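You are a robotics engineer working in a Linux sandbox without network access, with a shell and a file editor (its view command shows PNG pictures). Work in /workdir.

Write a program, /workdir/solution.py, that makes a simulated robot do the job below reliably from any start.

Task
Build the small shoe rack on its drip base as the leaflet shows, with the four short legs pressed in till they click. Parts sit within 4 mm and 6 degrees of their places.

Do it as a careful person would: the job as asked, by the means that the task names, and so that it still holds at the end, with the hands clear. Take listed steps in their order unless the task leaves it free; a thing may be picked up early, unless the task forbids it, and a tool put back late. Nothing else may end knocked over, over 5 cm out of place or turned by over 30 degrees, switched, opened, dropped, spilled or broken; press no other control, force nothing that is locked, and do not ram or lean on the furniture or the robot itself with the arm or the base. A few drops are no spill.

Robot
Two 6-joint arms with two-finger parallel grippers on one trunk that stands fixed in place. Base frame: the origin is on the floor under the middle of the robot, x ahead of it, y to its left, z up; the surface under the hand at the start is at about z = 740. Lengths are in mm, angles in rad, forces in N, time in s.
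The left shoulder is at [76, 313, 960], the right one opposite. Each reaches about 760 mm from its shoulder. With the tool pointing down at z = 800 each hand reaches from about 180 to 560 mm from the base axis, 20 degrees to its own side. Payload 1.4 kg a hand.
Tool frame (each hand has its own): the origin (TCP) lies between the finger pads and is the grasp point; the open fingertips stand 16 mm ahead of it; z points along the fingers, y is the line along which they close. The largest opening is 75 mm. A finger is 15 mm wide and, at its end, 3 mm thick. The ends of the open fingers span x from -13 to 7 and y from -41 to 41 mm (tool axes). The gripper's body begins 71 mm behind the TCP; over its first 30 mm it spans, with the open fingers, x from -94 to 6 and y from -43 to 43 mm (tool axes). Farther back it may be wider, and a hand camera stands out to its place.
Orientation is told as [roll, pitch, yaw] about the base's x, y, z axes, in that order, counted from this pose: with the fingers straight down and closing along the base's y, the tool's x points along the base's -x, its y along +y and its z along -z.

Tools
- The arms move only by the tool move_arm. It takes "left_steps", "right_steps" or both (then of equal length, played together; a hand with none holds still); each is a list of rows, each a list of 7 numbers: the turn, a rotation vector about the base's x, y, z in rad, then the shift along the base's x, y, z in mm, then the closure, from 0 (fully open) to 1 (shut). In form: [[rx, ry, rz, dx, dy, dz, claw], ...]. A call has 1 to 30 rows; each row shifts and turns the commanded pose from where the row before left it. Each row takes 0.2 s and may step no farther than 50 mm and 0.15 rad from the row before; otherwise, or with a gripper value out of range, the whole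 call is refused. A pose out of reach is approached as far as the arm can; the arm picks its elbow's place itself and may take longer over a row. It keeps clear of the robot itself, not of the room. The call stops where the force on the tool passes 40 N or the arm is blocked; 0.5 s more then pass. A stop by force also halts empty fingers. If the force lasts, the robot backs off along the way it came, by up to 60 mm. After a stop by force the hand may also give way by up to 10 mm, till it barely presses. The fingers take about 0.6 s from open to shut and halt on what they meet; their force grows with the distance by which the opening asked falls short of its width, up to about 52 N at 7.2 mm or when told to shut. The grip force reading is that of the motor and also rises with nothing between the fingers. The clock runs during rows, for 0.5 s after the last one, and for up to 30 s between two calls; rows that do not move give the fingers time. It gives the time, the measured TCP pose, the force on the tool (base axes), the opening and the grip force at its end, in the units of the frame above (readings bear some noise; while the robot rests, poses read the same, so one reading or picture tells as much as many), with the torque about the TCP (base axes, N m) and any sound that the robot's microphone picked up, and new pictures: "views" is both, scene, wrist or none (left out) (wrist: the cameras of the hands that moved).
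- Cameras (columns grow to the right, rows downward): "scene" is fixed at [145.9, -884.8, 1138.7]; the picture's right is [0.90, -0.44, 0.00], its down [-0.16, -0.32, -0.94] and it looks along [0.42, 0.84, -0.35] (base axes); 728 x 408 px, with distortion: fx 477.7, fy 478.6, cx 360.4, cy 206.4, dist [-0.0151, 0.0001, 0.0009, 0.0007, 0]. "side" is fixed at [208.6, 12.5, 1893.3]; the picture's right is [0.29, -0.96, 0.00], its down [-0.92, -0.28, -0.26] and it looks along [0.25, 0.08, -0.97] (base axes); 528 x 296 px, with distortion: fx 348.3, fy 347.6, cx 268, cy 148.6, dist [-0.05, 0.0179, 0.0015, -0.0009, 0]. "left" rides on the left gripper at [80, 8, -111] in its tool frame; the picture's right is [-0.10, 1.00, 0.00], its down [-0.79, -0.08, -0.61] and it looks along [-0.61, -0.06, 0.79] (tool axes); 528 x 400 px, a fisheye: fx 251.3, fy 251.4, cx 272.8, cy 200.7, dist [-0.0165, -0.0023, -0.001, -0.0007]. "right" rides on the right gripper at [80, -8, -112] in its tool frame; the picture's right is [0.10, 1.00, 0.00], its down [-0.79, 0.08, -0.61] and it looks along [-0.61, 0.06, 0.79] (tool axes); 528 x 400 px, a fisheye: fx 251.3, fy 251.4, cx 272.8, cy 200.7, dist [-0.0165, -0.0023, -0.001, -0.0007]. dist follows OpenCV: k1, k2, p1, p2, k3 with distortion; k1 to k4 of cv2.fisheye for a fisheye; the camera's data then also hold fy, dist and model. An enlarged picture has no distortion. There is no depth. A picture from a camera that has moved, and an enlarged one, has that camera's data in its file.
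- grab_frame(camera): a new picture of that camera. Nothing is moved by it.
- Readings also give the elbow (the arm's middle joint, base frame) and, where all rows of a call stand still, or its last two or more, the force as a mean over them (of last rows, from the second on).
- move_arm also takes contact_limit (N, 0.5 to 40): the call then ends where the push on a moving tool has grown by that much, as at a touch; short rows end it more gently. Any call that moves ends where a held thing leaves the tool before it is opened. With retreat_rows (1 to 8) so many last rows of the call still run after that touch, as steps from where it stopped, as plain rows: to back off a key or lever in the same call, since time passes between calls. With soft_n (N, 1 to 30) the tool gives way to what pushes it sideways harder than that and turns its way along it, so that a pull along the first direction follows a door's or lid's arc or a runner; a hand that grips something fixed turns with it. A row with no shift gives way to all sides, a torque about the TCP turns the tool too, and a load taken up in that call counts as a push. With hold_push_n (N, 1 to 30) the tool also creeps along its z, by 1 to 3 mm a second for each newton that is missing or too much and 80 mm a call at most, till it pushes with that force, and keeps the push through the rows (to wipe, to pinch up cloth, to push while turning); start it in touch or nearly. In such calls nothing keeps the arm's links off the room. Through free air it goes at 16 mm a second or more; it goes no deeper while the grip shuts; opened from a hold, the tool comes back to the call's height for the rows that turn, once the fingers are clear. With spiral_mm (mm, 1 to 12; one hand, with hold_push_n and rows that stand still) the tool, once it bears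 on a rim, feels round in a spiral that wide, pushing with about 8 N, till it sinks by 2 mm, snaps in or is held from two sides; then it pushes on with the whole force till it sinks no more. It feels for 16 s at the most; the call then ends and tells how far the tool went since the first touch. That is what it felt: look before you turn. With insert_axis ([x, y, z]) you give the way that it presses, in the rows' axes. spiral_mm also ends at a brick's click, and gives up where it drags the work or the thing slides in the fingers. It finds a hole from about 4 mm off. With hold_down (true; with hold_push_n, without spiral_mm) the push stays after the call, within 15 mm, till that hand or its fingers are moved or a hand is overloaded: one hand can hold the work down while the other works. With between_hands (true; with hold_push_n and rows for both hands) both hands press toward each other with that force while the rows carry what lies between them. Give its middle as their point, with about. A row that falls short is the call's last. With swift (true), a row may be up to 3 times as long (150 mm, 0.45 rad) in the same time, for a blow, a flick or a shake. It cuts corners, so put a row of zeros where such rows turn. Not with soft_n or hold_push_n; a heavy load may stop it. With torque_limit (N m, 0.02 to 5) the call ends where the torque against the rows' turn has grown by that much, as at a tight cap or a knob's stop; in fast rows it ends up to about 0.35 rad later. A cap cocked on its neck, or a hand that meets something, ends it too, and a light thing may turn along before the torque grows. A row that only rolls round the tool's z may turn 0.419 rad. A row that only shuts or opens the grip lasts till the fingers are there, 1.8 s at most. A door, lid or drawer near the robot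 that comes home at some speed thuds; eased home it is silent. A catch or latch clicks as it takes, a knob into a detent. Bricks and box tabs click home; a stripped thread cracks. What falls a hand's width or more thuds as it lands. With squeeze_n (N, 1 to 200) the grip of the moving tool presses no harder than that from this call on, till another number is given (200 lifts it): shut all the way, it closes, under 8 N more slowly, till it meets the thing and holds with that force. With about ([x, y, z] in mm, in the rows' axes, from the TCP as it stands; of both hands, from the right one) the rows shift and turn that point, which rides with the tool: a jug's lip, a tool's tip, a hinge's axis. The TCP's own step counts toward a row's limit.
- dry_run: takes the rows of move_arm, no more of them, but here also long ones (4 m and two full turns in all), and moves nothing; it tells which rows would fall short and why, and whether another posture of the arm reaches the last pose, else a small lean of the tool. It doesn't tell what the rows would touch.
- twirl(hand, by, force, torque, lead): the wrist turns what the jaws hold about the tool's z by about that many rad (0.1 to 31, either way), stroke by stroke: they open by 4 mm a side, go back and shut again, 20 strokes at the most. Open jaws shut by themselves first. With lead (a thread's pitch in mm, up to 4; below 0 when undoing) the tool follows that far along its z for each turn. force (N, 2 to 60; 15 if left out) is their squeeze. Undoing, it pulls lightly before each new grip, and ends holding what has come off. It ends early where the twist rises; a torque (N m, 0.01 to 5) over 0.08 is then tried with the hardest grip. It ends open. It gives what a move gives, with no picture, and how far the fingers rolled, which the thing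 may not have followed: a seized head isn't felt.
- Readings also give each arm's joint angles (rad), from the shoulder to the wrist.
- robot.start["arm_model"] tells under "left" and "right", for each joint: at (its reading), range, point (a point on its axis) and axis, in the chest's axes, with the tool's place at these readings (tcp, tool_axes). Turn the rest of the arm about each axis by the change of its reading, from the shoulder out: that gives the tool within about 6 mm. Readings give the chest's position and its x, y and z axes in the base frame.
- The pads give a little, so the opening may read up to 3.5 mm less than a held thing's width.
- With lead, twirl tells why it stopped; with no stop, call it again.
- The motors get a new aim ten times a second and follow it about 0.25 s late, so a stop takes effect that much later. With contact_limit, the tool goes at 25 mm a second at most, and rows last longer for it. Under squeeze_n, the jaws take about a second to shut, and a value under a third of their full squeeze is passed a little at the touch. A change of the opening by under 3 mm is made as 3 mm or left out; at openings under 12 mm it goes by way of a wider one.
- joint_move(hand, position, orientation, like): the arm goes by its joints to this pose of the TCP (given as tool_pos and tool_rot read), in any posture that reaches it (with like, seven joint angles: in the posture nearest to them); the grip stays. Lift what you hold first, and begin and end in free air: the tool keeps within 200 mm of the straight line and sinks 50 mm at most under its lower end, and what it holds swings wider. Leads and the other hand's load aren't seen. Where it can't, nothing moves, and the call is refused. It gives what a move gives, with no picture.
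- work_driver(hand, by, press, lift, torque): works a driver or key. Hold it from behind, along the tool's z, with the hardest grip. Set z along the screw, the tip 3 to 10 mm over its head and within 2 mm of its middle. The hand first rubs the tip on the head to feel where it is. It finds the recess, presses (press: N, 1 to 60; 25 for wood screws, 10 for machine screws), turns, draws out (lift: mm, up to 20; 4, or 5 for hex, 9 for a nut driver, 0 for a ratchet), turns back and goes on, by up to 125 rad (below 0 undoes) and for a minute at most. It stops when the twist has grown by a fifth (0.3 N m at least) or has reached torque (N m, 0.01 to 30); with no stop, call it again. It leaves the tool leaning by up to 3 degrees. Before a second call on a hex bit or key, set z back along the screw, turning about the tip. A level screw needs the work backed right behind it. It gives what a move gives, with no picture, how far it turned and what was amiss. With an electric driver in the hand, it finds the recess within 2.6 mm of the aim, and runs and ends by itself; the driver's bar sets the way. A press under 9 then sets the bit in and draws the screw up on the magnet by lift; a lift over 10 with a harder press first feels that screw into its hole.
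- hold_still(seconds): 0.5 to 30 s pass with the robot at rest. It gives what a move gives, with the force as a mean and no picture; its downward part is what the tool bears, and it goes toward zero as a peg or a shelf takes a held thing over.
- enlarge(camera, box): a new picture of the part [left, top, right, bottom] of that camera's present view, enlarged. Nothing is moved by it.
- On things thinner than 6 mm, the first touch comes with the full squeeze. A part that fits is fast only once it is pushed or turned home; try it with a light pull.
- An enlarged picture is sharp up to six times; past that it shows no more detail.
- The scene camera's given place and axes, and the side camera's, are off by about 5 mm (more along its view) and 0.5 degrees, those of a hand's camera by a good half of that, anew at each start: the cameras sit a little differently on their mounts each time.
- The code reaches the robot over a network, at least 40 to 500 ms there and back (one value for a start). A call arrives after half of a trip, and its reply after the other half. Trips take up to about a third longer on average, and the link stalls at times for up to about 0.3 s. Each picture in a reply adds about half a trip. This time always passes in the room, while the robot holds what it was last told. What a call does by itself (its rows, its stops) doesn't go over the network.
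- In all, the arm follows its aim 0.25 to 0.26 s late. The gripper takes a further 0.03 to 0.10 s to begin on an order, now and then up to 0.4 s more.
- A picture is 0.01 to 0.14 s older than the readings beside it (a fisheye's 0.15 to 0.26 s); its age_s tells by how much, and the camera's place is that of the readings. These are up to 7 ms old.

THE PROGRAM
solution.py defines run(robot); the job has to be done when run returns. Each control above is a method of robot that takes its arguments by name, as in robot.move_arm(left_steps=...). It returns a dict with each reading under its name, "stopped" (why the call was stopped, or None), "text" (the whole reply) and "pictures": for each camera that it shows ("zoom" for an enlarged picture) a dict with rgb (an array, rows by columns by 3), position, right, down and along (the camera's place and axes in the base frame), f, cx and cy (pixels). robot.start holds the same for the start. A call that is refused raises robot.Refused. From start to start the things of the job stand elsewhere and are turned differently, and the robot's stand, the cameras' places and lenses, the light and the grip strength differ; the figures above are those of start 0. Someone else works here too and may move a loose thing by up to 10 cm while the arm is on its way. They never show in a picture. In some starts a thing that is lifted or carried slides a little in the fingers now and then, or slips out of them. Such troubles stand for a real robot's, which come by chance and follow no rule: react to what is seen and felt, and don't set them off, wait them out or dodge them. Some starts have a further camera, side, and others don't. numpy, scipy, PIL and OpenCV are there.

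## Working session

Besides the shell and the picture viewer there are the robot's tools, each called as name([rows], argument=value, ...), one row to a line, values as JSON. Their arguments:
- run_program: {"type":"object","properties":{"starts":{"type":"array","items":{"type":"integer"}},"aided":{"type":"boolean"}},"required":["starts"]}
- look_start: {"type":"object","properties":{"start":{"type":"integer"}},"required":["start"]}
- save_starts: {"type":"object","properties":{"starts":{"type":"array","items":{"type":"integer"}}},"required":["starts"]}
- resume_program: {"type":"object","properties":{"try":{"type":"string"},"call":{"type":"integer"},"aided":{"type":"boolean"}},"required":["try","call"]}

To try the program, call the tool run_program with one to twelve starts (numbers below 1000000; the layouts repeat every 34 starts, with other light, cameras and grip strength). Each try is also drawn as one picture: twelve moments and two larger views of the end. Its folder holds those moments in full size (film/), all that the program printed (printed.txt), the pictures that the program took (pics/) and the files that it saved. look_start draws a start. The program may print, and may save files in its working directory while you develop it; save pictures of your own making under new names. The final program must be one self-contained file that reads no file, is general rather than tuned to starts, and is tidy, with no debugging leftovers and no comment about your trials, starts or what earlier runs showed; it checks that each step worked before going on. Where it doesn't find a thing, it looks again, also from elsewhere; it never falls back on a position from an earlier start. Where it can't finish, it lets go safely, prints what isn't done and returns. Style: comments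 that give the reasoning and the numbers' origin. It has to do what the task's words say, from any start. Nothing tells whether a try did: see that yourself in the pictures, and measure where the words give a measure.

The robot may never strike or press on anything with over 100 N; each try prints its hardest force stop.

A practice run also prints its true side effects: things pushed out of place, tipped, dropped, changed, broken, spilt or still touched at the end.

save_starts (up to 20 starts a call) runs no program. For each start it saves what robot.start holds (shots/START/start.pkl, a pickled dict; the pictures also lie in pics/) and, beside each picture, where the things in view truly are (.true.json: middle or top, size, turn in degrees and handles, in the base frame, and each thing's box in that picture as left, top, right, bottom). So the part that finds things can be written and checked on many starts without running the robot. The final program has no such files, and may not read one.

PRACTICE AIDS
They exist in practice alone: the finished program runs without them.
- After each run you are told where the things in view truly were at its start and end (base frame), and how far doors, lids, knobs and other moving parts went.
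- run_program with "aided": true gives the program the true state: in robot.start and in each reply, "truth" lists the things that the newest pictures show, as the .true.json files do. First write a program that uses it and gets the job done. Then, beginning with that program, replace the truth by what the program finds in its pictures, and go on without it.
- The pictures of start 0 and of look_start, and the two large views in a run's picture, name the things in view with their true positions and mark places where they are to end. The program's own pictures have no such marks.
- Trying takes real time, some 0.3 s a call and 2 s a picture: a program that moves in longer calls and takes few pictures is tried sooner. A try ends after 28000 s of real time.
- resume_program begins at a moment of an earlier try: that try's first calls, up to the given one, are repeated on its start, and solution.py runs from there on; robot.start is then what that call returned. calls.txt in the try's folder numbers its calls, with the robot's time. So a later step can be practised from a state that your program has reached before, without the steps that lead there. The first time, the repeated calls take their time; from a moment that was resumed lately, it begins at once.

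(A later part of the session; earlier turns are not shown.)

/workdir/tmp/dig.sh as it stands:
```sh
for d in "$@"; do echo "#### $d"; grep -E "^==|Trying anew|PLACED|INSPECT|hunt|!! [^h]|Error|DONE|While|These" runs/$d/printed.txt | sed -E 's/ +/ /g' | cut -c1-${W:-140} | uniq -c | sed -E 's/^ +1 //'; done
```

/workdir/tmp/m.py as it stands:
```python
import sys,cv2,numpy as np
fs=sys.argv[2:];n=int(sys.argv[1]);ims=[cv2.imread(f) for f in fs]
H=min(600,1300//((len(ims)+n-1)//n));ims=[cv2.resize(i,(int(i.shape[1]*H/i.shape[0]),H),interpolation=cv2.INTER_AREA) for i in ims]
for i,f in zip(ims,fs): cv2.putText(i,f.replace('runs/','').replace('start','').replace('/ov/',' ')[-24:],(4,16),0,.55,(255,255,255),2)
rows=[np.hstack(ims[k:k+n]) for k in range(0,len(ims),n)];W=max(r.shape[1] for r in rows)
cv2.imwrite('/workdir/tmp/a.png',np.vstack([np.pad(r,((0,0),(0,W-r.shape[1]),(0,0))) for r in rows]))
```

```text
                                                                                                                                                                                                                                                                                                                                                                                                                                                                                                                                                                                                                                                                                                                                                                                                                                                                                                                                                                                                                                                                                                                                                                                                                                                                                                                                                                                                                                                                                                                                     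                                                                                                                                                                                                                                                                                                                                                                                                                                                                                                                                                                                                                                                                                                                                                                                                                                                                                                                                                                                                                                                          DONE

start 53: the program ran to its end; ended at 1692 s after 691 calls; force stops 0; side effects: none; picture: runs/046_start53/film.png
truly, at the start (base frame, mm): drip base middle [469.0, 23.0, 754.0], turned -78.0 degrees; long post middle [424.0, 454.0, 811.0], turned -78.0 degrees; long post middle [434.0, 408.0, 811.0], turned -78.0 degrees; long post middle [444.0, 362.0, 811.0], turned -78.0 degrees; long post middle [453.0, 317.0, 811.0], turned -78.0 degrees; side bar middle [215.0, 113.0, 762.0], turned -2.0 degrees; side bar middle [251.0, -177.0, 762.0], turned 177.0 degrees; shelf rod middle [492.0, -264.0, 763.0], turned -12.0 degrees; shelf rod middle [484.0, -301.0, 763.0], turned -12.0 degrees; shelf rod middle [476.0, -338.0, 763.0],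 turned -12.0 degrees; side bar middle [274.0, 94.0, 762.0], turned -170.0 degrees; side bar middle [298.0, -87.0, 762.0], turned -2.0 degrees; shelf rod middle [468.0, -375.0, 763.0], turned -12.0 degrees; shelf rod middle [460.0, -413.0, 763.0], turned -12.0 degrees; shelf rod middle [452.0, -450.0, 763.0], turned -12.0 degrees; hoop handle middle [316.0, 360.0, 784.0], turned 12.0 degrees
truly, at the end (base frame, mm): drip base middle [470.0, 23.0, 754.0], turned -78.0 degrees; long post middle [432.0, -143.0, 877.0], turned -154.0 degrees; long post middle [370.0, 161.0, 877.0], turned -109.0 degrees; long post middle [569.0, -115.0, 877.0], turned -123.0 degrees; long post middle [507.0, 189.0, 877.0], turned -93.0 degrees; side bar middle [438.0, 175.0, 944.0], turned -78.0 degrees; side bar middle [438.0, 175.0, 810.0], turned -78.0 degrees; shelf rod middle [509.0, 30.0, 951.0], turned 102.0 degrees; shelf rod middle [430.0, 16.0, 817.0], turned 102.0 degrees; shelf rod middle [431.0, 16.0, 951.0], turned 102.0 degrees; side bar middle [501.0, -129.0, 810.0], turned 102.0 degrees; side bar middle [501.0, -129.0, 944.0], turned 102.0 degrees; shelf rod middle [469.0, 24.0, 951.0], turned 101.0 degrees; shelf rod middle [510.0, 30.0, 817.0], turned 102.0 degrees; shelf rod middle [470.0, 23.0, 817.0], turned 102.0 degrees; hoop handle middle [439.0, 176.0, 984.0], turned -78.0 degrees
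                                                                                                                                                                                                                                                                                                                                                                                                                                                                                                                                                                                                                                                                                                                                                                                                                                                                                                                                                                                                                                                                                                                                                                                                                                                                                                                                                                                                                                                                                                                                                                                                                                                                                                                                                                                                                                                                                                                                                                                                                                                                                                                                                                                                                                                                                                                                                                                                                                                                                                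                                                                                               DONE

start 54: the program ran to its end; ended at 979 s after 381 calls; force stops 0; side effects: none; picture: runs/046_start54/film.png
truly, at the start (base frame, mm): drip base middle [595.0, -110.0, 754.0], turned -85.0 degrees; long post middle [622.0, 382.0, 811.0], turned -64.0 degrees; long post middle [643.0, 340.0, 811.0], turned -64.0 degrees; long post middle [664.0, 299.0, 811.0], turned -64.0 degrees; long post middle [684.0, 257.0, 811.0], turned -64.0 degrees; side bar middle [368.0, 11.0, 762.0], turned 2.0 degrees; side bar middle [388.0, -219.0, 762.0], turned 178.0 degrees; shelf rod middle [556.0, -363.0, 763.0], turned -14.0 degrees; shelf rod middle [546.0, -400.0, 763.0], turned -14.0 degrees; shelf rod middle [537.0, -437.0, 763.0], turned -14.0 degrees; side bar middle [426.0, 45.0, 762.0], turned 168.0 degrees; side bar middle [437.0, -185.0, 762.0], turned 6.0 degrees; shelf rod middle [528.0, -474.0, 763.0], turned -14.0 degrees; shelf rod middle [519.0, -510.0, 763.0], turned -14.0 degrees; shelf rod middle [510.0, -547.0, 763.0], turned -14.0 degrees; hoop handle middle [541.0, 264.0, 784.0], turned 26.0 degrees
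truly, at the end (base frame, mm): drip base middle [595.0, -110.0, 754.0], turned -85.0 degrees; long post middle [575.0, -164.0, 754.0], turned -41.0 degrees; long post middle [642.0, 340.0, 811.0], turned -64.0 degrees; long post middle [663.0, 298.0, 811.0], turned -64.0 degrees; long post middle [683.0, 256.0, 811.0], turned -64.0 degrees; side bar middle [368.0, 11.0, 762.0], turned 2.0 degrees; side bar middle [388.0, -219.0, 762.0], turned 178.0 degrees; shelf rod middle [595.0, -109.0, 817.0], turned 95.0 degrees; shelf rod middle [636.0, -108.0, 817.0], turned 95.0 degrees; shelf rod middle [537.0, -436.0, 763.0], turned -14.0 degrees; side bar middle [609.0, -264.0, 810.0], turned 95.0 degrees; side bar middle [581.0, 45.0, 810.0], turned -85.0 degrees; shelf rod middle [528.0, -473.0, 763.0], turned -14.0 degrees; shelf rod middle [555.0, -113.0, 817.0], turned 95.0 degrees; shelf rod middle [510.0, -547.0, 763.0], turned -14.0 degrees; hoop handle middle [540.0, 263.0, 784.0], turned 26.0 degrees
                                                                                                                                                                                                                                                                                                                                                                                                                                                                                                                                                                                                                                                                                                                                                                                                                                                                                                                                                                                                                                                                                                                                                                                                                                                                                                                                                                                                                              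                                                                                                                                                                                                                                                                                                                                                                                                                                                                                                                                                                                                                                                                                                                                                                                                                                                                                                                                                                                                                                                                                                                                   DeadEnd("the post can't be found")
```

```bash
cd /workdir; for s in 14 16 41 42 44 47 51 52 53 54; do echo "# $s"; grep -E "Trying anew|hunt |While|These|INSPECT" runs/046_start$s/printed.txt | sed -E 's/ +/ /g' | cut -c1-150 | uniq -c | head -40; done
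```

```text
# 14
      1 INSPECT l0.36/2 l0.52/2 l0.02/0 l0.31/2 b0.63/128 b0.65/95 r0.70/80 r0.63/108 r0.61/151 p0.53/20 p0.78/30 p0.49/17 p0.87/12 b0.77/170 b0.72/110 r0.63/
# 16
      1 INSPECT l0.23/1 l0.10/0 l0.66/2 l0.12/1 b0.67/103 b0.67/104 r0.54/145 r0.58/122 r0.59/84 p0.77/18 p0.51/7 p0.66/14 p0.56/14 b0.68/101 b0.63/68 r0.43/1
# 41
      1 Trying anew: the rod doesn't sit in its place.
      1 INSPECT l0.80/2 l0.32/1 l0.15/1 l0.61/0 b0.67/102 b0.72/108 r0.57/135 r0.65/95 r0.78/56 p0.65/22 p0.79/13 p0.75/15 p0.72/18 b0.74/121 b0.63/127 r0.46/
# 42
      1 INSPECT l0.06/1 l0.37/1 l0.25/1 l0.65/2 b0.64/117 b0.67/99 r0.78/89 r0.61/122 r0.57/149 p0.56/18 p0.86/21 p0.51/15 p0.69/22 b0.67/157 b0.68/144 r0.63/
# 44
      1 Trying anew: the rod doesn't sit in its place.
      1 INSPECT l0.38/1 l0.20/1 l0.44/2 l0.30/2 b0.67/107 b0.71/119 r0.47/138 r0.56/81 r0.63/67 p0.83/14 p0.58/15 p0.85/18 p0.60/21 b0.73/149 b0.78/139 r0.62/
# 47
      1 Trying anew: the leg doesn't go in.
      2 Trying anew: the bar stands elsewhere than it seemed.
      1 Trying anew: the leg doesn't go in.
      1 Trying anew: the right arm fell short.
      1 Trying anew: the right arm was stopped: stopped in row 24 (left hand): the force on the tool passed its limit at 40 N (the readings are from after the
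      1 Trying anew: the left arm fell short.
      2 Trying anew: the fingers missed the leg.
      1 Trying anew: the leg doesn't go in.
      1 INSPECT l0.31/2 l0.13/1 l0.40/0 l0.40/0 b0.71/84 b0.60/112 r0.67/95 r0.66/89 r0.48/47 p0.77/17 p0.66/15 p0.76/7 p0.30/15 b0.72/75 b0.61/165 r0.62/103 
# 51
      1 Trying anew: the rod doesn't go in.
      1 INSPECT l0.21/1 l0.88/1 l0.20/1 l0.55/1 b0.69/119 b0.69/112 r0.60/114 r0.54/138 r0.48/184 p0.69/23 p0.82/25 p0.73/12 p0.68/24 b0.74/183 b0.70/107 r0.6
# 52
      1 INSPECT l0.25/1 l0.50/2 l0.07/2 l0.70/3 b0.67/136 b0.72/130 r0.62/98 r0.57/114 r0.46/149 p0.69/22 p0.88/22 p0.63/18 p0.82/24 b0.74/167 b0.76/128 r0.61
# 53
      1 INSPECT l0.36/1 l0.60/3 l0.09/1 l0.41/1 b0.74/127 b0.65/104 r0.66/52 r0.56/103 r0.53/135 p0.70/22 p0.77/28 p0.53/16 p0.78/16 b0.77/160 b0.69/141 r0.62
# 54
      1 Trying anew: the post slipped out of the fingers.
      1  hunt post at [536.0 -271.8 812.1] z[0.0 -0.0 1.0] y[-1.0 -0.1 0.0] hit 11/24 agreed 0 lead 1 cpu 95
      1  hunt post at [535.1 -271.8 811.9] z[-0.0 -0.0 1.0] y[-1.0 -0.1 -0.0] hit 14/35 agreed 0 lead 1 cpu 98
      1  hunt post at [534.6 -271.9 812.1] z[-0.0 -0.0 1.0] y[-1.0 -0.1 -0.0] hit 18/45 agreed 0 lead 1 cpu 101
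      1  hunt post at [534.0 -271.9 812.4] z[-0.0 -0.0 1.0] y[-1.0 -0.1 -0.0] hit 27/74 agreed 0 lead -2 cpu 106
      1  hunt post at [401.6 615.4 740.5] z[0.9 -0.4 0.2] y[-0.3 -0.9 -0.3] hit 23/63 agreed 0 lead -1 cpu 110
      1  hunt post at [842.5 -21.3 831.2] z[-0.6 -0.6 0.4] y[-0.7 0.4 -0.5] hit 17/39 agreed 0 lead 1 cpu 114
      1  hunt post at [646.1 49.4 811.3] z[-0.0 0.0 1.0] y[1.0 0.1 0.0] hit 24/62 agreed 0 lead -0 cpu 118
      1  hunt post at [645.2 49.5 810.6] z[-0.1 0.0 1.0] y[1.0 0.1 0.0] hit 25/59 agreed 0 lead 2 cpu 123
      1  hunt post at [536.1 -270.6 813.3] z[0.0 -0.0 1.0] y[-1.0 -0.1 0.0] hit 26/78 agreed 0 lead -3 cpu 127
      1  hunt post at [644.0 93.9 862.2] z[0.2 -0.4 -0.9] y[-0.6 -0.8 0.2] hit 21/50 agreed 0 lead 2 cpu 130
      1  hunt post at [534.9 -271.0 811.1] z[-0.0 0.0 1.0] y[-1.0 -0.1 -0.0] hit 19/69 agreed 0 lead -7 cpu 134
      1  hunt post at [534.0 -271.1 811.9] z[-0.0 0.0 1.0] y[-1.0 -0.1 -0.0] hit 19/57 agreed 0 lead -3 cpu 137
      1  hunt post at [533.8 -271.0 812.6] z[-0.0 0.0 1.0] y[-1.0 -0.1 -0.0] hit 25/80 agreed 0 lead -5 cpu 142
      1  hunt post at [533.7 -271.0 812.8] z[-0.0 0.0 1.0] y[-1.0 -0.1 -0.0] hit 17/63 agreed 0 lead -7 cpu 146
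      1  hunt post at [682.8 462.3 871.7] z[-0.3 -0.9 0.0] y[0.6 -0.2 0.8] hit 24/62 agreed 0 lead 0 cpu 150
      1  hunt post at [683.3 462.1 871.8] z[-0.4 -0.9 0.0] y[0.6 -0.2 0.8] hit 26/69 agreed 0 lead -1 cpu 155
      1  hunt post at [550.9 244.6 889.6] z[0.6 0.7 -0.4] y[-0.8 0.6 -0.2] hit 21/53 agreed 0 lead 1 cpu 160
      1  hunt post at [550.5 243.6 888.5] z[0.6 0.7 -0.4] y[-0.8 0.6 -0.2] hit 21/58 agreed 0 lead -3 cpu 164
      1  hunt post at [506.8 38.0 811.1] z[-0.0 0.0 1.0] y[1.0 0.1 0.0] hit 39/108 agreed 0 lead -3 cpu 169
      1  hunt post at [507.0 37.4 811.5] z[-0.0 -0.0 1.0] y[1.0 0.1 0.0] hit 31/95 agreed 0 lead -5 cpu 173
      1  hunt post at [506.7 37.6 811.1] z[-0.0 -0.0 1.0] y[1.0 0.1 0.0] hit 34/105 agreed 0 lead -6 cpu 178
      1  hunt post at [454.1 522.3 833.7] z[0.1 0.7 -0.7] y[0.9 -0.4 -0.3] hit 4/27 agreed 0 lead -7 cpu 182
      1  hunt post at [406.5 561.0 790.4] z[0.8 0.4 -0.4] y[0.4 -0.9 0.1] hit 9/39 agreed 0 lead -6 cpu 186
      1  hunt post at [406.6 561.4 790.7] z[0.8 0.4 -0.4] y[0.4 -0.9 0.1] hit 10/39 agreed 0 lead -5 cpu 189
      1  hunt post at [535.7 -272.2 812.6] z[0.0 -0.0 1.0] y[-1.0 -0.1 0.0] hit 7/25 agreed 0 lead -2 cpu 193
      1  hunt post at [647.4 49.0 811.7] z[-0.0 -0.0 1.0] y[1.0 0.1 0.0] hit 17/48 agreed 0 lead -4 cpu 197
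```

```bash
cd /workdir && grep -n "Trying anew\|^==" runs/046_start47/printed.txt | cut -c1-190 | head -50
```

```text
189:== leg cost 1.0 left [ 0.  0. 42.] z[ 0.64  0.   -0.77] 
231:== leg cost 0.9 right [ 0.  0. 42.] z[ 0.77  0.   -0.64] 
278:== leg cost 1.0 left [ 0.  0. 42.] z[ 0.5   0.   -0.87] 
312:== leg cost 1.2 right [ 0.  0. 42.] z[ 0.87  0.   -0.5 ] 
380:Trying anew: the leg doesn't go in.
385:== leg cost 4.0 right [ 0.  0. 42.] z[ 0.87  0.   -0.5 ] 
409:Trying anew: the bar stands elsewhere than it seemed.
414:== leg cost 18.3 right [-13.   0.  28.] z[ 0.87  0.   -0.5 ] 
430:Trying anew: the bar stands elsewhere than it seemed.
435:== leg cost 18.5 right [-13.   0.  28.] z[ 0.87  0.   -0.5 ] 
502:Trying anew: the leg doesn't go in.
507:== leg cost 5.8 right [ 0.  0. 42.] z[ 0.87  0.   -0.5 ] HANDOVER [500.   0. 900.] z[ 0.84  0.22 -0.5 ] [ 0.  0. 51.] z[ 0.77  0.   -0.64]
510:Trying anew: the right arm fell short.
515:== leg cost 6.1 right [ 0.  0. 42.] z[ 0.87  0.   -0.5 ] HANDOVER [420.   0. 900.] z[ 0.84  0.48 -0.26] [ 0.  0. 51.] z[ 0.87  0.   -0.5 ]
517:Trying anew: the right arm was stopped: stopped in row 24 (left hand): the force on the tool passed its limit at 40 N (the readings are from after the stop) (hand on the other arm); the 
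524:== leg cost 6.1 right [ 0.  0. 42.] z[ 0.87  0.   -0.5 ] HANDOVER [500.   0. 900.] z[ 0.43  0.25 -0.87] [ 0.  0. 51.] z[ 0.87  0.   -0.5 ]
528:Trying anew: the left arm fell short.
534:== leg cost 7.4 right [ 0.  0. 42.] z[ 0.87  0.   -0.5 ] HANDOVER [500.   0. 900.] z[ 0.    0.87 -0.5 ] [ 0.  0. 51.] z[ 0.64  0.   -0.77]
551:Trying anew: the fingers missed the leg.
558:== leg cost 6.8 right [ 0.  0. 42.] z[ 0.87  0.   -0.5 ] HANDOVER [500.   0. 900.] z[ 0.48  0.84 -0.26] [ 0.  0. 51.] z[ 0.64  0.   -0.77]
572:Trying anew: the fingers missed the leg.
579:== leg cost 8.6 right [ 0.  0. 42.] z[ 0.87  0.   -0.5 ] 
653:Trying anew: the leg doesn't go in.
659:== leg cost 6.4 right [ 0.  0. 42.] z[ 0.87  0.   -0.5 ] HANDOVER [330.   0. 900.] z[ 0.    0.97 -0.26] [ 0.  0. 51.] z[ 0.87  0.   -0.5 ]
673:== leg cost 1.4 left [ 0.  0. 51.] z[ 0.87  0.   -0.5 ] 
702:== bar cost 3.4 left [ 0.  0. 27.] z[ 0.    0.5  -0.87] 
744:== bar cost 3.3 right [ 0.  0. 27.] z[ 0.   -0.5  -0.87] 
791:== rod cost 0.7 right [-0. -1.  3.] z[ 0.    0.5  -0.87] 
847:== rod cost 0.7 right [-0. -1.  3.] z[ 0.    0.5  -0.87] 
887:== rod cost 0.7 right [-0. -1.  3.] z[ 0.    0.5  -0.87] 
928:== post cost 0.8 left [ 0.  0. 94.] z[ 0.77  0.   -0.64] 
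967:== post cost 1.6 left [ 0.  0. 94.] z[ 0.94  0.   -0.34] 
1007:== post cost 0.6 left [ 0.  0. 94.] z[ 0.5   0.   -0.87] 
1042:== post cost 0.8 left [ 0.  0. 94.] z[ 0.77  0.   -0.64] 
1078:== restage bar cost 1.6 right [ 0.  0. 27.] z[ 0.    0.5  -0.87] -> [379. 150.] -60
1103:== bar cost 1.0 left [ 0.  0. 27.] z[ 0.    0.64 -0.77] 
1140:== restage bar cost 1.5 left [ 0.  0. 27.] z[ 0.   -0.5  -0.87] -> [379. 125.] 120
1166:== bar cost 0.9 right [ 0.  0. 27.] z[ 0.   -0.5  -0.87] 
1202:== rod cost 0.7 right [-0. -1.  3.] z[ 0.    0.5  -0.87] 
1240:== rod cost 2.0 right [-0. -2.  2.] z[ 0.    0.64 -0.77] 
1277:== rod cost 2.0 right [-0. -2.  2.] z[ 0.    0.64 -0.77] 
1319:== handle cost 1.1 left [ 0.  0. 67.] z[ 0.    0.64 -0.77] 
1353:== handle cost 3.4 right [  0. -35.  67.] z[ 0.13  0.87 -0.48] 
```

View /workdir/runs/046_start47/film.png

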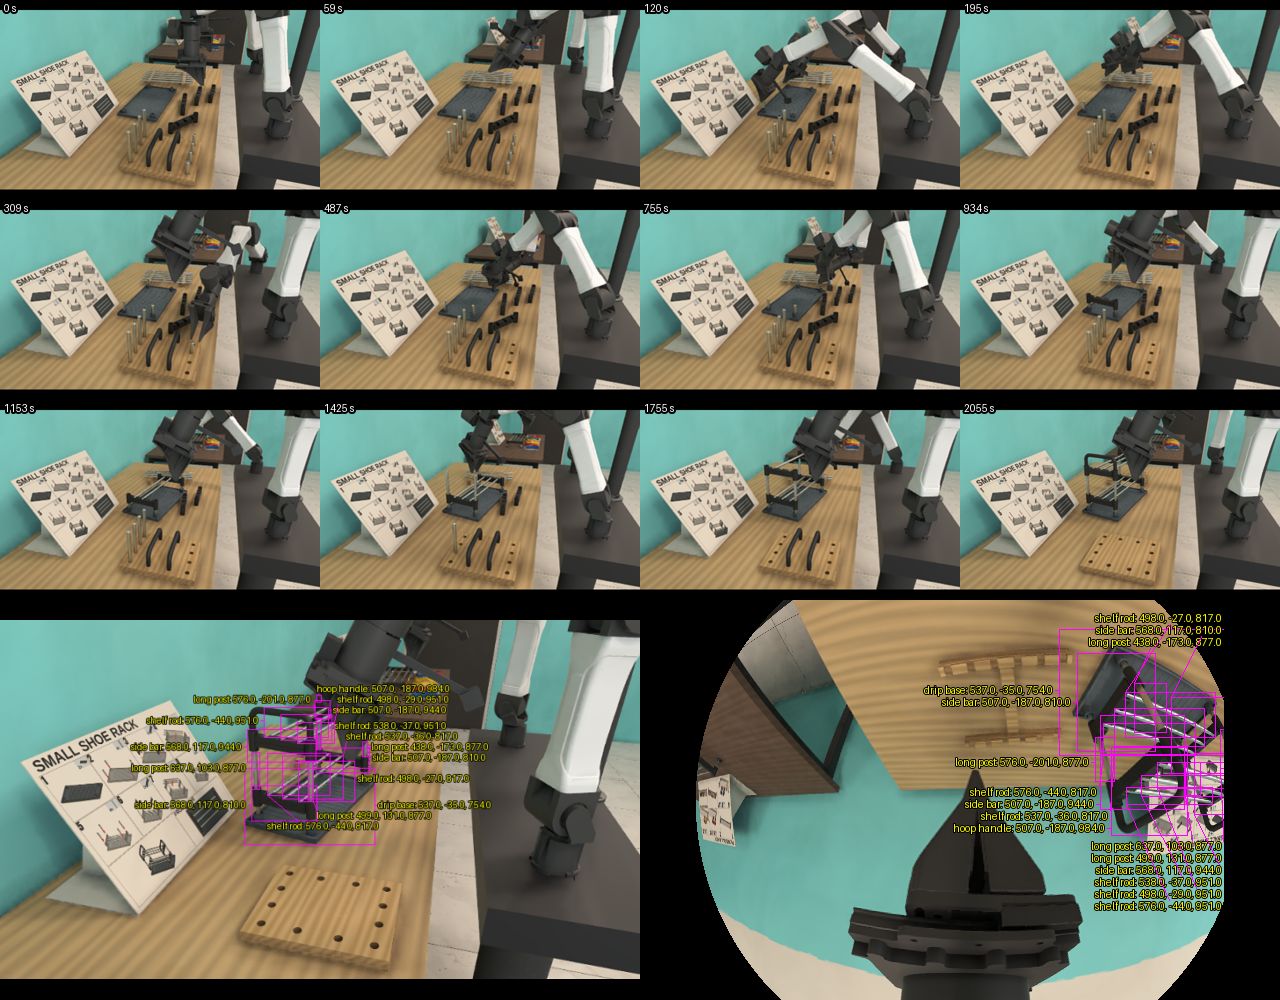

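```bash
cd /workdir && sed -n 312,432p runs/046_start47/printed.txt | grep -v "find hand fit" | cut -c1-210
```

```text
== leg cost 1.2 right [ 0.  0. 42.] z[ 0.87  0.   -0.5 ] 
    [124] open r 26 -> 26.0 [0.9 2.8 1.1 0.1 -0.3 0.1]
    [126] open r 26 -> 26.0 [0.0 0.0 0.0 0.0 0.0 0.0]
    [126] go r [285.6 314.7 808.0] err [0.2 -0.5 1.8 -0.4 -0.1 0.0] q [ 1.21  1.04  1.24 -0.26  0.07  0.03] t 309.3
  [127] look18 x1 r[-0.5 -0.1 -1.4 -0.1 -0.1 -0.1] holder:0.72[0.4 0.1 0.0 0.0 0.0 0.1] leg:0.83[0.5 -0.0 0.0 0.0 0.3 0.1] base:-1.00[0.0 0.0 0.0 0.0 0.0 0.0] 0.8s
    [128] line r [286.5 314.6 808.1] err [-2.1 0.6 0.3 0.1 0.3 -0.0] F [ 0. -0.  0.] 
    [129] shake r [286.5 314.6 808.1] err [-0.2 -1.9 -5.7 -0.2 0.2 0.1] F [-1.  1. -0.] ()
    [130] shake r [286.5 314.6 808.1] err [1.4 -2.1 -4.6 -0.5 0.3 -0.1] F [-1. -3.  0.] ()
    [131] line r [291.6 330.3 795.7] err [1.6 1.7 5.9 0.6 -0.2 -0.2] F [-1. -5.  2.] 
    [132] line r [295.3 348.1 788.0] err [1.4 2.1 5.3 0.5 -0.2 -0.1] F [-1. -4.  0.] 
    [133] shake r [295.3 348.1 788.0] err [-1.8 -0.6 -4.7 -0.5 0.1 0.1] F [ 0.  0. -0.] ()
    [134] shake r [295.3 348.1 788.0] err [-1.2 -0.8 -5.2 -0.4 0.2 0.0] F [ 1.  1. -1.] ()
    [135] open r 0 -> 10.5 [0.1 0.0 0.3 -0.0 -0.1 -0.1]
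    [136] line r [294.2 347.4 817.1] err [1.3 0.2 -1.7 -0.4 0.1 -0.1] F [ 1. -1. -1.] 
    [138] go r [483.1 -176.3 819.0] err [-0.7 2.1 6.2 0.1 -0.2 0.4] q [ 0.23  0.4   2.41 -0.76  0.2   0.11] t 338.9
    [139] shake r [483.1 -176.3 819.0] err [1.0 0.1 1.9 0.1 -0.4 -0.3] F [-0.  1. -0.] ()
    [140] open l 0 -> 0.0 [-1.5 -0.6 0.9 -0.3 -0.1 -0.2]
    [141] open l 0 -> 0.0 [0.0 0.0 0.0 0.0 0.0 0.0]
    [141] go l [464.8 -75.0 833.4] err [-0.4 0.2 -0.7 -0.6 0.3 -0.0] q [-0.77  0.7   1.64  0.02  0.29  1.04] t 348.9
  [144] look19 x3 r[1.8 -0.7 2.4 0.2 0.2 -0.1] l[-0.8 1.9 -2.4 0.7 0.4 0.0] base:0.70[0.2 -0.1 0.0 0.0 0.0 0.0] held 0.72[-8.8 0.0 -3.6 -0.0 -1.3 0.0] 2.4s
    * leg [-0.2  1.3 36. ] -> [-0.5  4.  42.8]
    [145] line r [482.6 -176.8 808.6] err [0.5 -0.5 2.4 -0.1 -0.4 0.0] F [ 0. -0.  0.] 
    [146] shake r [482.6 -176.8 808.6] err [-0.9 -0.9 -0.5 0.2 0.3 0.2] F [-1.  1. -1.] ()
    [147] shake r [482.6 -176.8 808.6] err [0.6 0.5 -0.2 -0.2 -0.0 -0.0] F [2. 1. 1.] ()
    [148] line r [482.6 -176.8 791.6] err [-1.4 0.1 -0.9 0.0 0.0 0.2] F [0. 0. 1.] 
    [149] line r [482.6 -176.8 778.6] err [-0.2 0.6 2.1 0.4 0.3 -0.1] F [-4. -2.  5.] 
    [150] shake r [482.6 -176.8 780.6] err [-0.7 -0.6 0.0 0.1 -0.4 -0.1] F [-1. -0.  3.] ((0, 0, -3),)
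    [151] line r [481.8 -177.4 780.6] err [-1.3 0.2 -2.1 0.1 -0.4 -0.0] F [1. 1. 6.] (0, 0, -10)
    [152] line r [480.6 -177.2 778.6] err [-1.5 1.0 -1.4 0.4 -1.0 0.0] F [ 0. -0.  9.] (0, 0, -14)
    [153] line r [479.0 -176.2 777.2] err [-1.9 0.4 -1.3 0.4 -1.7 0.1] F [ 0.  0. 10.] (0, 0, -18)
    [154] line r [477.1 -175.8 776.0] err [-2.8 -0.3 -2.3 0.4 -1.9 -0.0] F [ 1.  0. 16.] (0, 0, -21)
    [155] line r [474.3 -176.1 773.7] err [-1.6 0.0 -1.0 0.1 -0.4 0.1] F [ 4.  2. 27.] (0, 0, -24)
    * in [-1.3 -6.6 -7.6]
    [156] relax r [5.3 0.5 7.3 0.0 -1.2 -0.0] bias [0.6 1.2 1.2 0.0 -0.3 0.0] F [-2. -0. 13.]
    [157] line r [478.0 -175.5 814.2] err [-0.3 0.2 -0.5 -0.0 0.1 0.1] F [ 2.  0. -2.] 
    [158] shake r [482.6 -176.8 814.6] err [-0.5 1.6 -1.2 -0.1 -0.2 -0.1] F [ 1. -0.  0.] ()
    [158] open l 0 -> 0.0 [0.0 0.0 0.0 0.0 0.0 0.0]
    [159] open l 0 -> 0.0 [0.0 0.0 0.0 0.0 0.0 0.0]
    [159] go l [488.2 -14.2 813.9] err [-4.0 -0.2 -3.8 0.3 0.3 -0.1] q [-0.44  0.8   1.66 -0.06 -0.45  1.  ] t 383.4
  [162] look20 x3 r[1.8 -0.4 0.1 0.1 -0.0 0.0] l[1.2 -0.2 0.5 0.1 0.0 0.4] base:0.62[0.4 -2.5 0.0 0.0 0.0 -0.5] held 0.67[-10.0 0.1 -2.9 -0.0 -1.1 0.0] 2.4s
    * leg [-1.5 -0.5 32.8] -> [-1.5  6.  33.5]
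    [163] line r [477.8 -176.9 808.0] err [-0.6 -0.2 -0.7 0.3 0.3 0.1] F [ 0. -1.  0.] 
    [164] shake r [477.8 -176.9 808.0] err [0.1 -1.1 -0.2 -0.2 -0.1 -0.0] F [-1.  0. -0.] ()
    [165] shake r [477.8 -176.9 808.0] err [1.3 -0.0 2.2 0.3 -0.3 -0.0] F [-0.  1. -2.] ()
    [166] shake r [477.8 -176.9 808.0] err [-0.7 -0.6 -1.5 -0.1 0.2 -0.1] F [-0.  0.  1.] ()
      find hand wide [ 478. -178.] -153 hit 494/787 worst 0.63
  [168] look21 x2 r[0.4 -0.1 0.1 0.0 -0.0 -0.0] l[0.5 1.5 0.3 0.0 0.2 -0.4] base:0.61[0.4 -0.8 0.0 0.0 0.0 -0.2] held 0.54[-9.6 0.1 -3.4 -0.0 -0.7 0.1] 2.3s
    * leg [ 0.7 -0.8 26.5] -> [ 1.   0.3 26.5]
    [169] line r [477.0 -176.7 808.0] err [0.4 -0.2 -0.0 -0.2 0.1 -0.3] F [ 1. -1. -0.] 
    [170] line r [477.0 -176.7 791.0] err [-0.1 0.9 5.6 0.2 -0.1 -0.0] F [-4. -2.  6.] 
    [171] shake r [477.0 -176.7 793.6] err [-1.6 0.8 -0.6 -0.1 0.0 -0.1] F [ 1. -0.  0.] ((0, 0, -3),)
    [172] shake r [477.0 -176.7 790.0] err [-2.5 -0.0 -4.6 -0.1 0.2 -0.0] F [2. 1. 0.] ((0, 0, -5),)
    [173] shake r [477.0 -176.7 782.4] err [-2.7 1.0 -2.7 0.1 -0.3 0.1] F [-1. -2.  5.] ((0, 0, -7),)
    [174] line r [474.2 -175.7 779.7] err [-1.3 0.7 -1.0 0.2 -1.0 0.0] F [1. 0. 6.] (0, 0, -10)
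    [175] line r [472.9 -175.0 778.7] err [-1.6 0.1 -1.2 0.4 -1.5 0.1] F [ 0. -1.  8.] (0, 0, -14)
    [176] line r [471.3 -174.9 777.5] err [-2.0 0.1 -1.7 0.5 -2.2 0.0] F [ 1. -0. 10.] (0, 0, -18)
    [177] line r [469.3 -174.8 775.8] err [-2.7 -1.3 -2.0 -0.1 -0.5 -0.1] F [ 4.  2. 24.] (0, 0, -21)
    [178] line r [466.6 -176.1 773.8] err [-1.9 0.1 0.2 -0.5 -1.0 -0.1] F [ 6.  2. 30.] (0, 0, -24)
    * in [-0.6 -8.8 -5.6]
    [179] relax r [5.3 1.0 8.4 0.0 -1.3 0.0] bias [0.7 1.5 2.5 -0.2 -0.4 -0.1] F [-0. -1. 10.]
    [180] line r [470.0 -174.9 813.5] err [-1.0 0.5 -1.4 -0.2 0.2 0.1] F [-0.  0. -2.] 
Trying anew: the leg doesn't go in.
CHECKPOINT call 180 t 422.7 pics 38 cpu 53
    [181] relax l [0.4 -2.7 0.7 -0.0 -0.2 0.3] bias [2.8 -0.8 1.4 0.3 -0.0 0.0] F [ 1. -1. -1.]
    [182] relax r [-0.1 0.0 -0.3 -0.0 -0.0 0.0] bias [1.2 1.4 3.3 -0.2 -0.6 -0.1] F [-1. -2. -1.]
CHECKPOINT call 182 t 424.3 pics 38 cpu 53
== leg cost 4.0 right [ 0.  0. 42.] z[ 0.87  0.   -0.5 ] 
    [183] go r [477.0 -176.7 814.0] err [0.1 1.1 1.8 0.2 -0.0 -0.0] q [ 0.25  0.43  2.45 -0.82  0.17  0.09] t 427.6
    [184] shake r [477.0 -176.7 814.0] err [-0.2 0.9 -0.0 0.1 0.0 0.2] F [ 0. -0. -0.] ()
    [184] open l 0 -> 0.0 [0.0 0.0 0.0 0.0 0.0 0.0]
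    [185] open l 0 -> 0.0 [0.0 0.0 0.0 0.0 0.0 0.0]
    [185] go l [464.1 -73.2 831.1] err [4.8 -2.3 2.1 -0.2 -0.2 -0.0] q [-0.77  0.71  1.6   0.04  0.29  1.03] t 433.7
      find hand wide [476. -75.] -147 hit 197/431 worst 0.53
      find bar 0.46 [390. -12.] 8 hit 41/65 worst 0.64
      find bar 0.42 [395. -52.] 7 hit 17/78 worst 0.22
      find grip wide [ 483. -172.] -153 hit 43/103 worst 0.40
      find grip wide [ 483. -172.] -153 hit 45/108 worst 0.40
      find hand wide [ 477. -175.] -153 hit 592/1158 worst 0.52
  [188] look22 x3 r[0.6 0.2 0.3 0.0 -0.0 0.0] l[6.0 0.1 -1.6 0.1 -0.0 1.5] base:0.56[0.3 -0.8 0.0 0.0 0.0 -0.2] held 0.45[-13.5 0.2 -1.3 -0.1 -1.9 0.1] 4.9s
    * leg [-0.9 -0.3 34. ] -> [-3.5  5.6 36.5]
    [189] line r [472.0 -178.4 805.8] err [0.2 -0.2 -0.2 -0.0 -0.2 0.1] F [-0.  0.  1.] 
      find hand wide [ 477. -179.] -153 hit 208/433 worst 0.55
      find bar 0.64 [413. -13.] 165 hit 39/66 worst 0.58
      find bar 0.51 [416.  -3.] -15 hit 41/69 worst 0.60
      find bar 0.45 [395. -80.] 174 hit -5/94 worst -0.05
      find hand wide [ 477. -179.] -152 hit 370/693 worst 0.54
Trying anew: the bar stands elsewhere than it seemed.
CHECKPOINT call 191 t 440.2 pics 43 cpu 61
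    [192] relax l [-2.1 2.3 0.2 0.0 0.3 -0.5] bias [-0.0 0.4 0.1 0.1 0.1 0.1] F [ 0. -1.  0.]
    [193] relax r [-2.2 0.0 0.5 0.0 0.1 -0.1] bias [1.3 -0.1 2.4 0.1 -0.4 -0.1] F [-0.  0. -1.]
CHECKPOINT call 193 t 445.4 pics 43 cpu 61
== leg cost 18.3 right [-13.   0.  28.] z[ 0.87  0.   -0.5 ] 
    [194] go r [472.8 -177.5 813.2] err [-0.6 -1.8 -0.9 -0.1 0.3 -0.1] q [ 0.24  0.42  2.48 -0.85  0.16  0.09] t 447.1
    [195] shake r [472.8 -177.5 813.2] err [0.5 0.5 1.2 0.1 -0.1 -0.2] F [1. 0. 1.] ()
    [195] open l 0 -> 0.0 [0.0 0.0 0.0 0.0 0.0 0.0]
    [196] open l 0 -> 0.0 [0.0 0.0 0.0 0.0 0.0 0.0]
    [196] go l [468.1 -72.7 829.9] err [-1.4 3.1 -5.7 0.5 0.4 0.1] q [-0.77  0.7   1.64  0.03  0.3   1.04] t 451.6
      find hand wide [469. -69.] -148 hit 157/504 worst 0.33
      find bar 0.54 [389. -10.] 7 hit 61/89 worst 0.69
      find bar 0.45 [394. -50.] 6 hit 16/114 worst 0.14
      find bar 0.38 [391.  30.] -1 hit -4/98 worst -0.04
      find bar 0.36 [387. -88.] -6 hit -12/86 worst -0.14
      find grip wide [ 466. -181.] -154 hit 45/108 worst 0.42
      find grip wide [ 466. -181.] -154 hit 45/110 worst 0.41
      find hand wide [ 474. -177.] -154 hit 666/1219 worst 0.55
Trying anew: the bar stands elsewhere than it seemed.
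CHECKPOINT call 199 t 451.6 pics 46 cpu 67
    [200] relax l [0.6 0.6 -0.3 -0.0 0.0 0.1] bias [0.7 -1.4 3.6 0.4 -0.0 -0.0] F [ 0.  1. -2.]
```

```bash
cd /workdir && ls runs/046_start47/ov | sed -n 1,200p | grep -E "^0(19|20|21|22)" | tr '\n' ' '; ls runs/046_start47/film; grep -n "snap" runs/046_start47/printed.txt | head; sed -n 140,156p runs/046_start47/calls.txt | cut -c1-200; python3 tmp/m.py 3 runs/046_start47/ov/019_*.jpg runs/046_start47/ov/020_*.jpg
```

```text
019.pkl 019_0.jpg 019_1.jpg 019_2.jpg 020.pkl 020_0.jpg 020_1.jpg 020_2.jpg 021.pkl 021_0.jpg 021_1.jpg 022.pkl 022_0.jpg 022_1.jpg 022_2.jpg 00_0s.png
01_59s.png
02_120s.png
03_195s.png
04_309s.png
05_487s.png
06_755s.png
07_934s.png
08_1153s.png
09_1425s.png
10_1755s.png
11_2055s.png
223:   [52] !! heard: snap
271:   [91] !! heard: snap
305:   [119] !! heard: snap
695:   [380] !! heard: snap
140 343.8 s move_arm
141 348.9 s move_arm
142 349.0 s grab_frame
143 349.4 s grab_frame
144 349.7 s enlarge
145 353.1 s move_arm
146 356.3 s move_arm
147 359.6 s move_arm
148 362.1 s move_arm
149 363.9 s move_arm
150 367.1 s move_arm
151 368.4 s move_arm
152 369.8 s move_arm
153 371.2 s move_arm
154 372.5 s move_arm
155 373.9 s move_arm
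156 374.7 s joint_move
```

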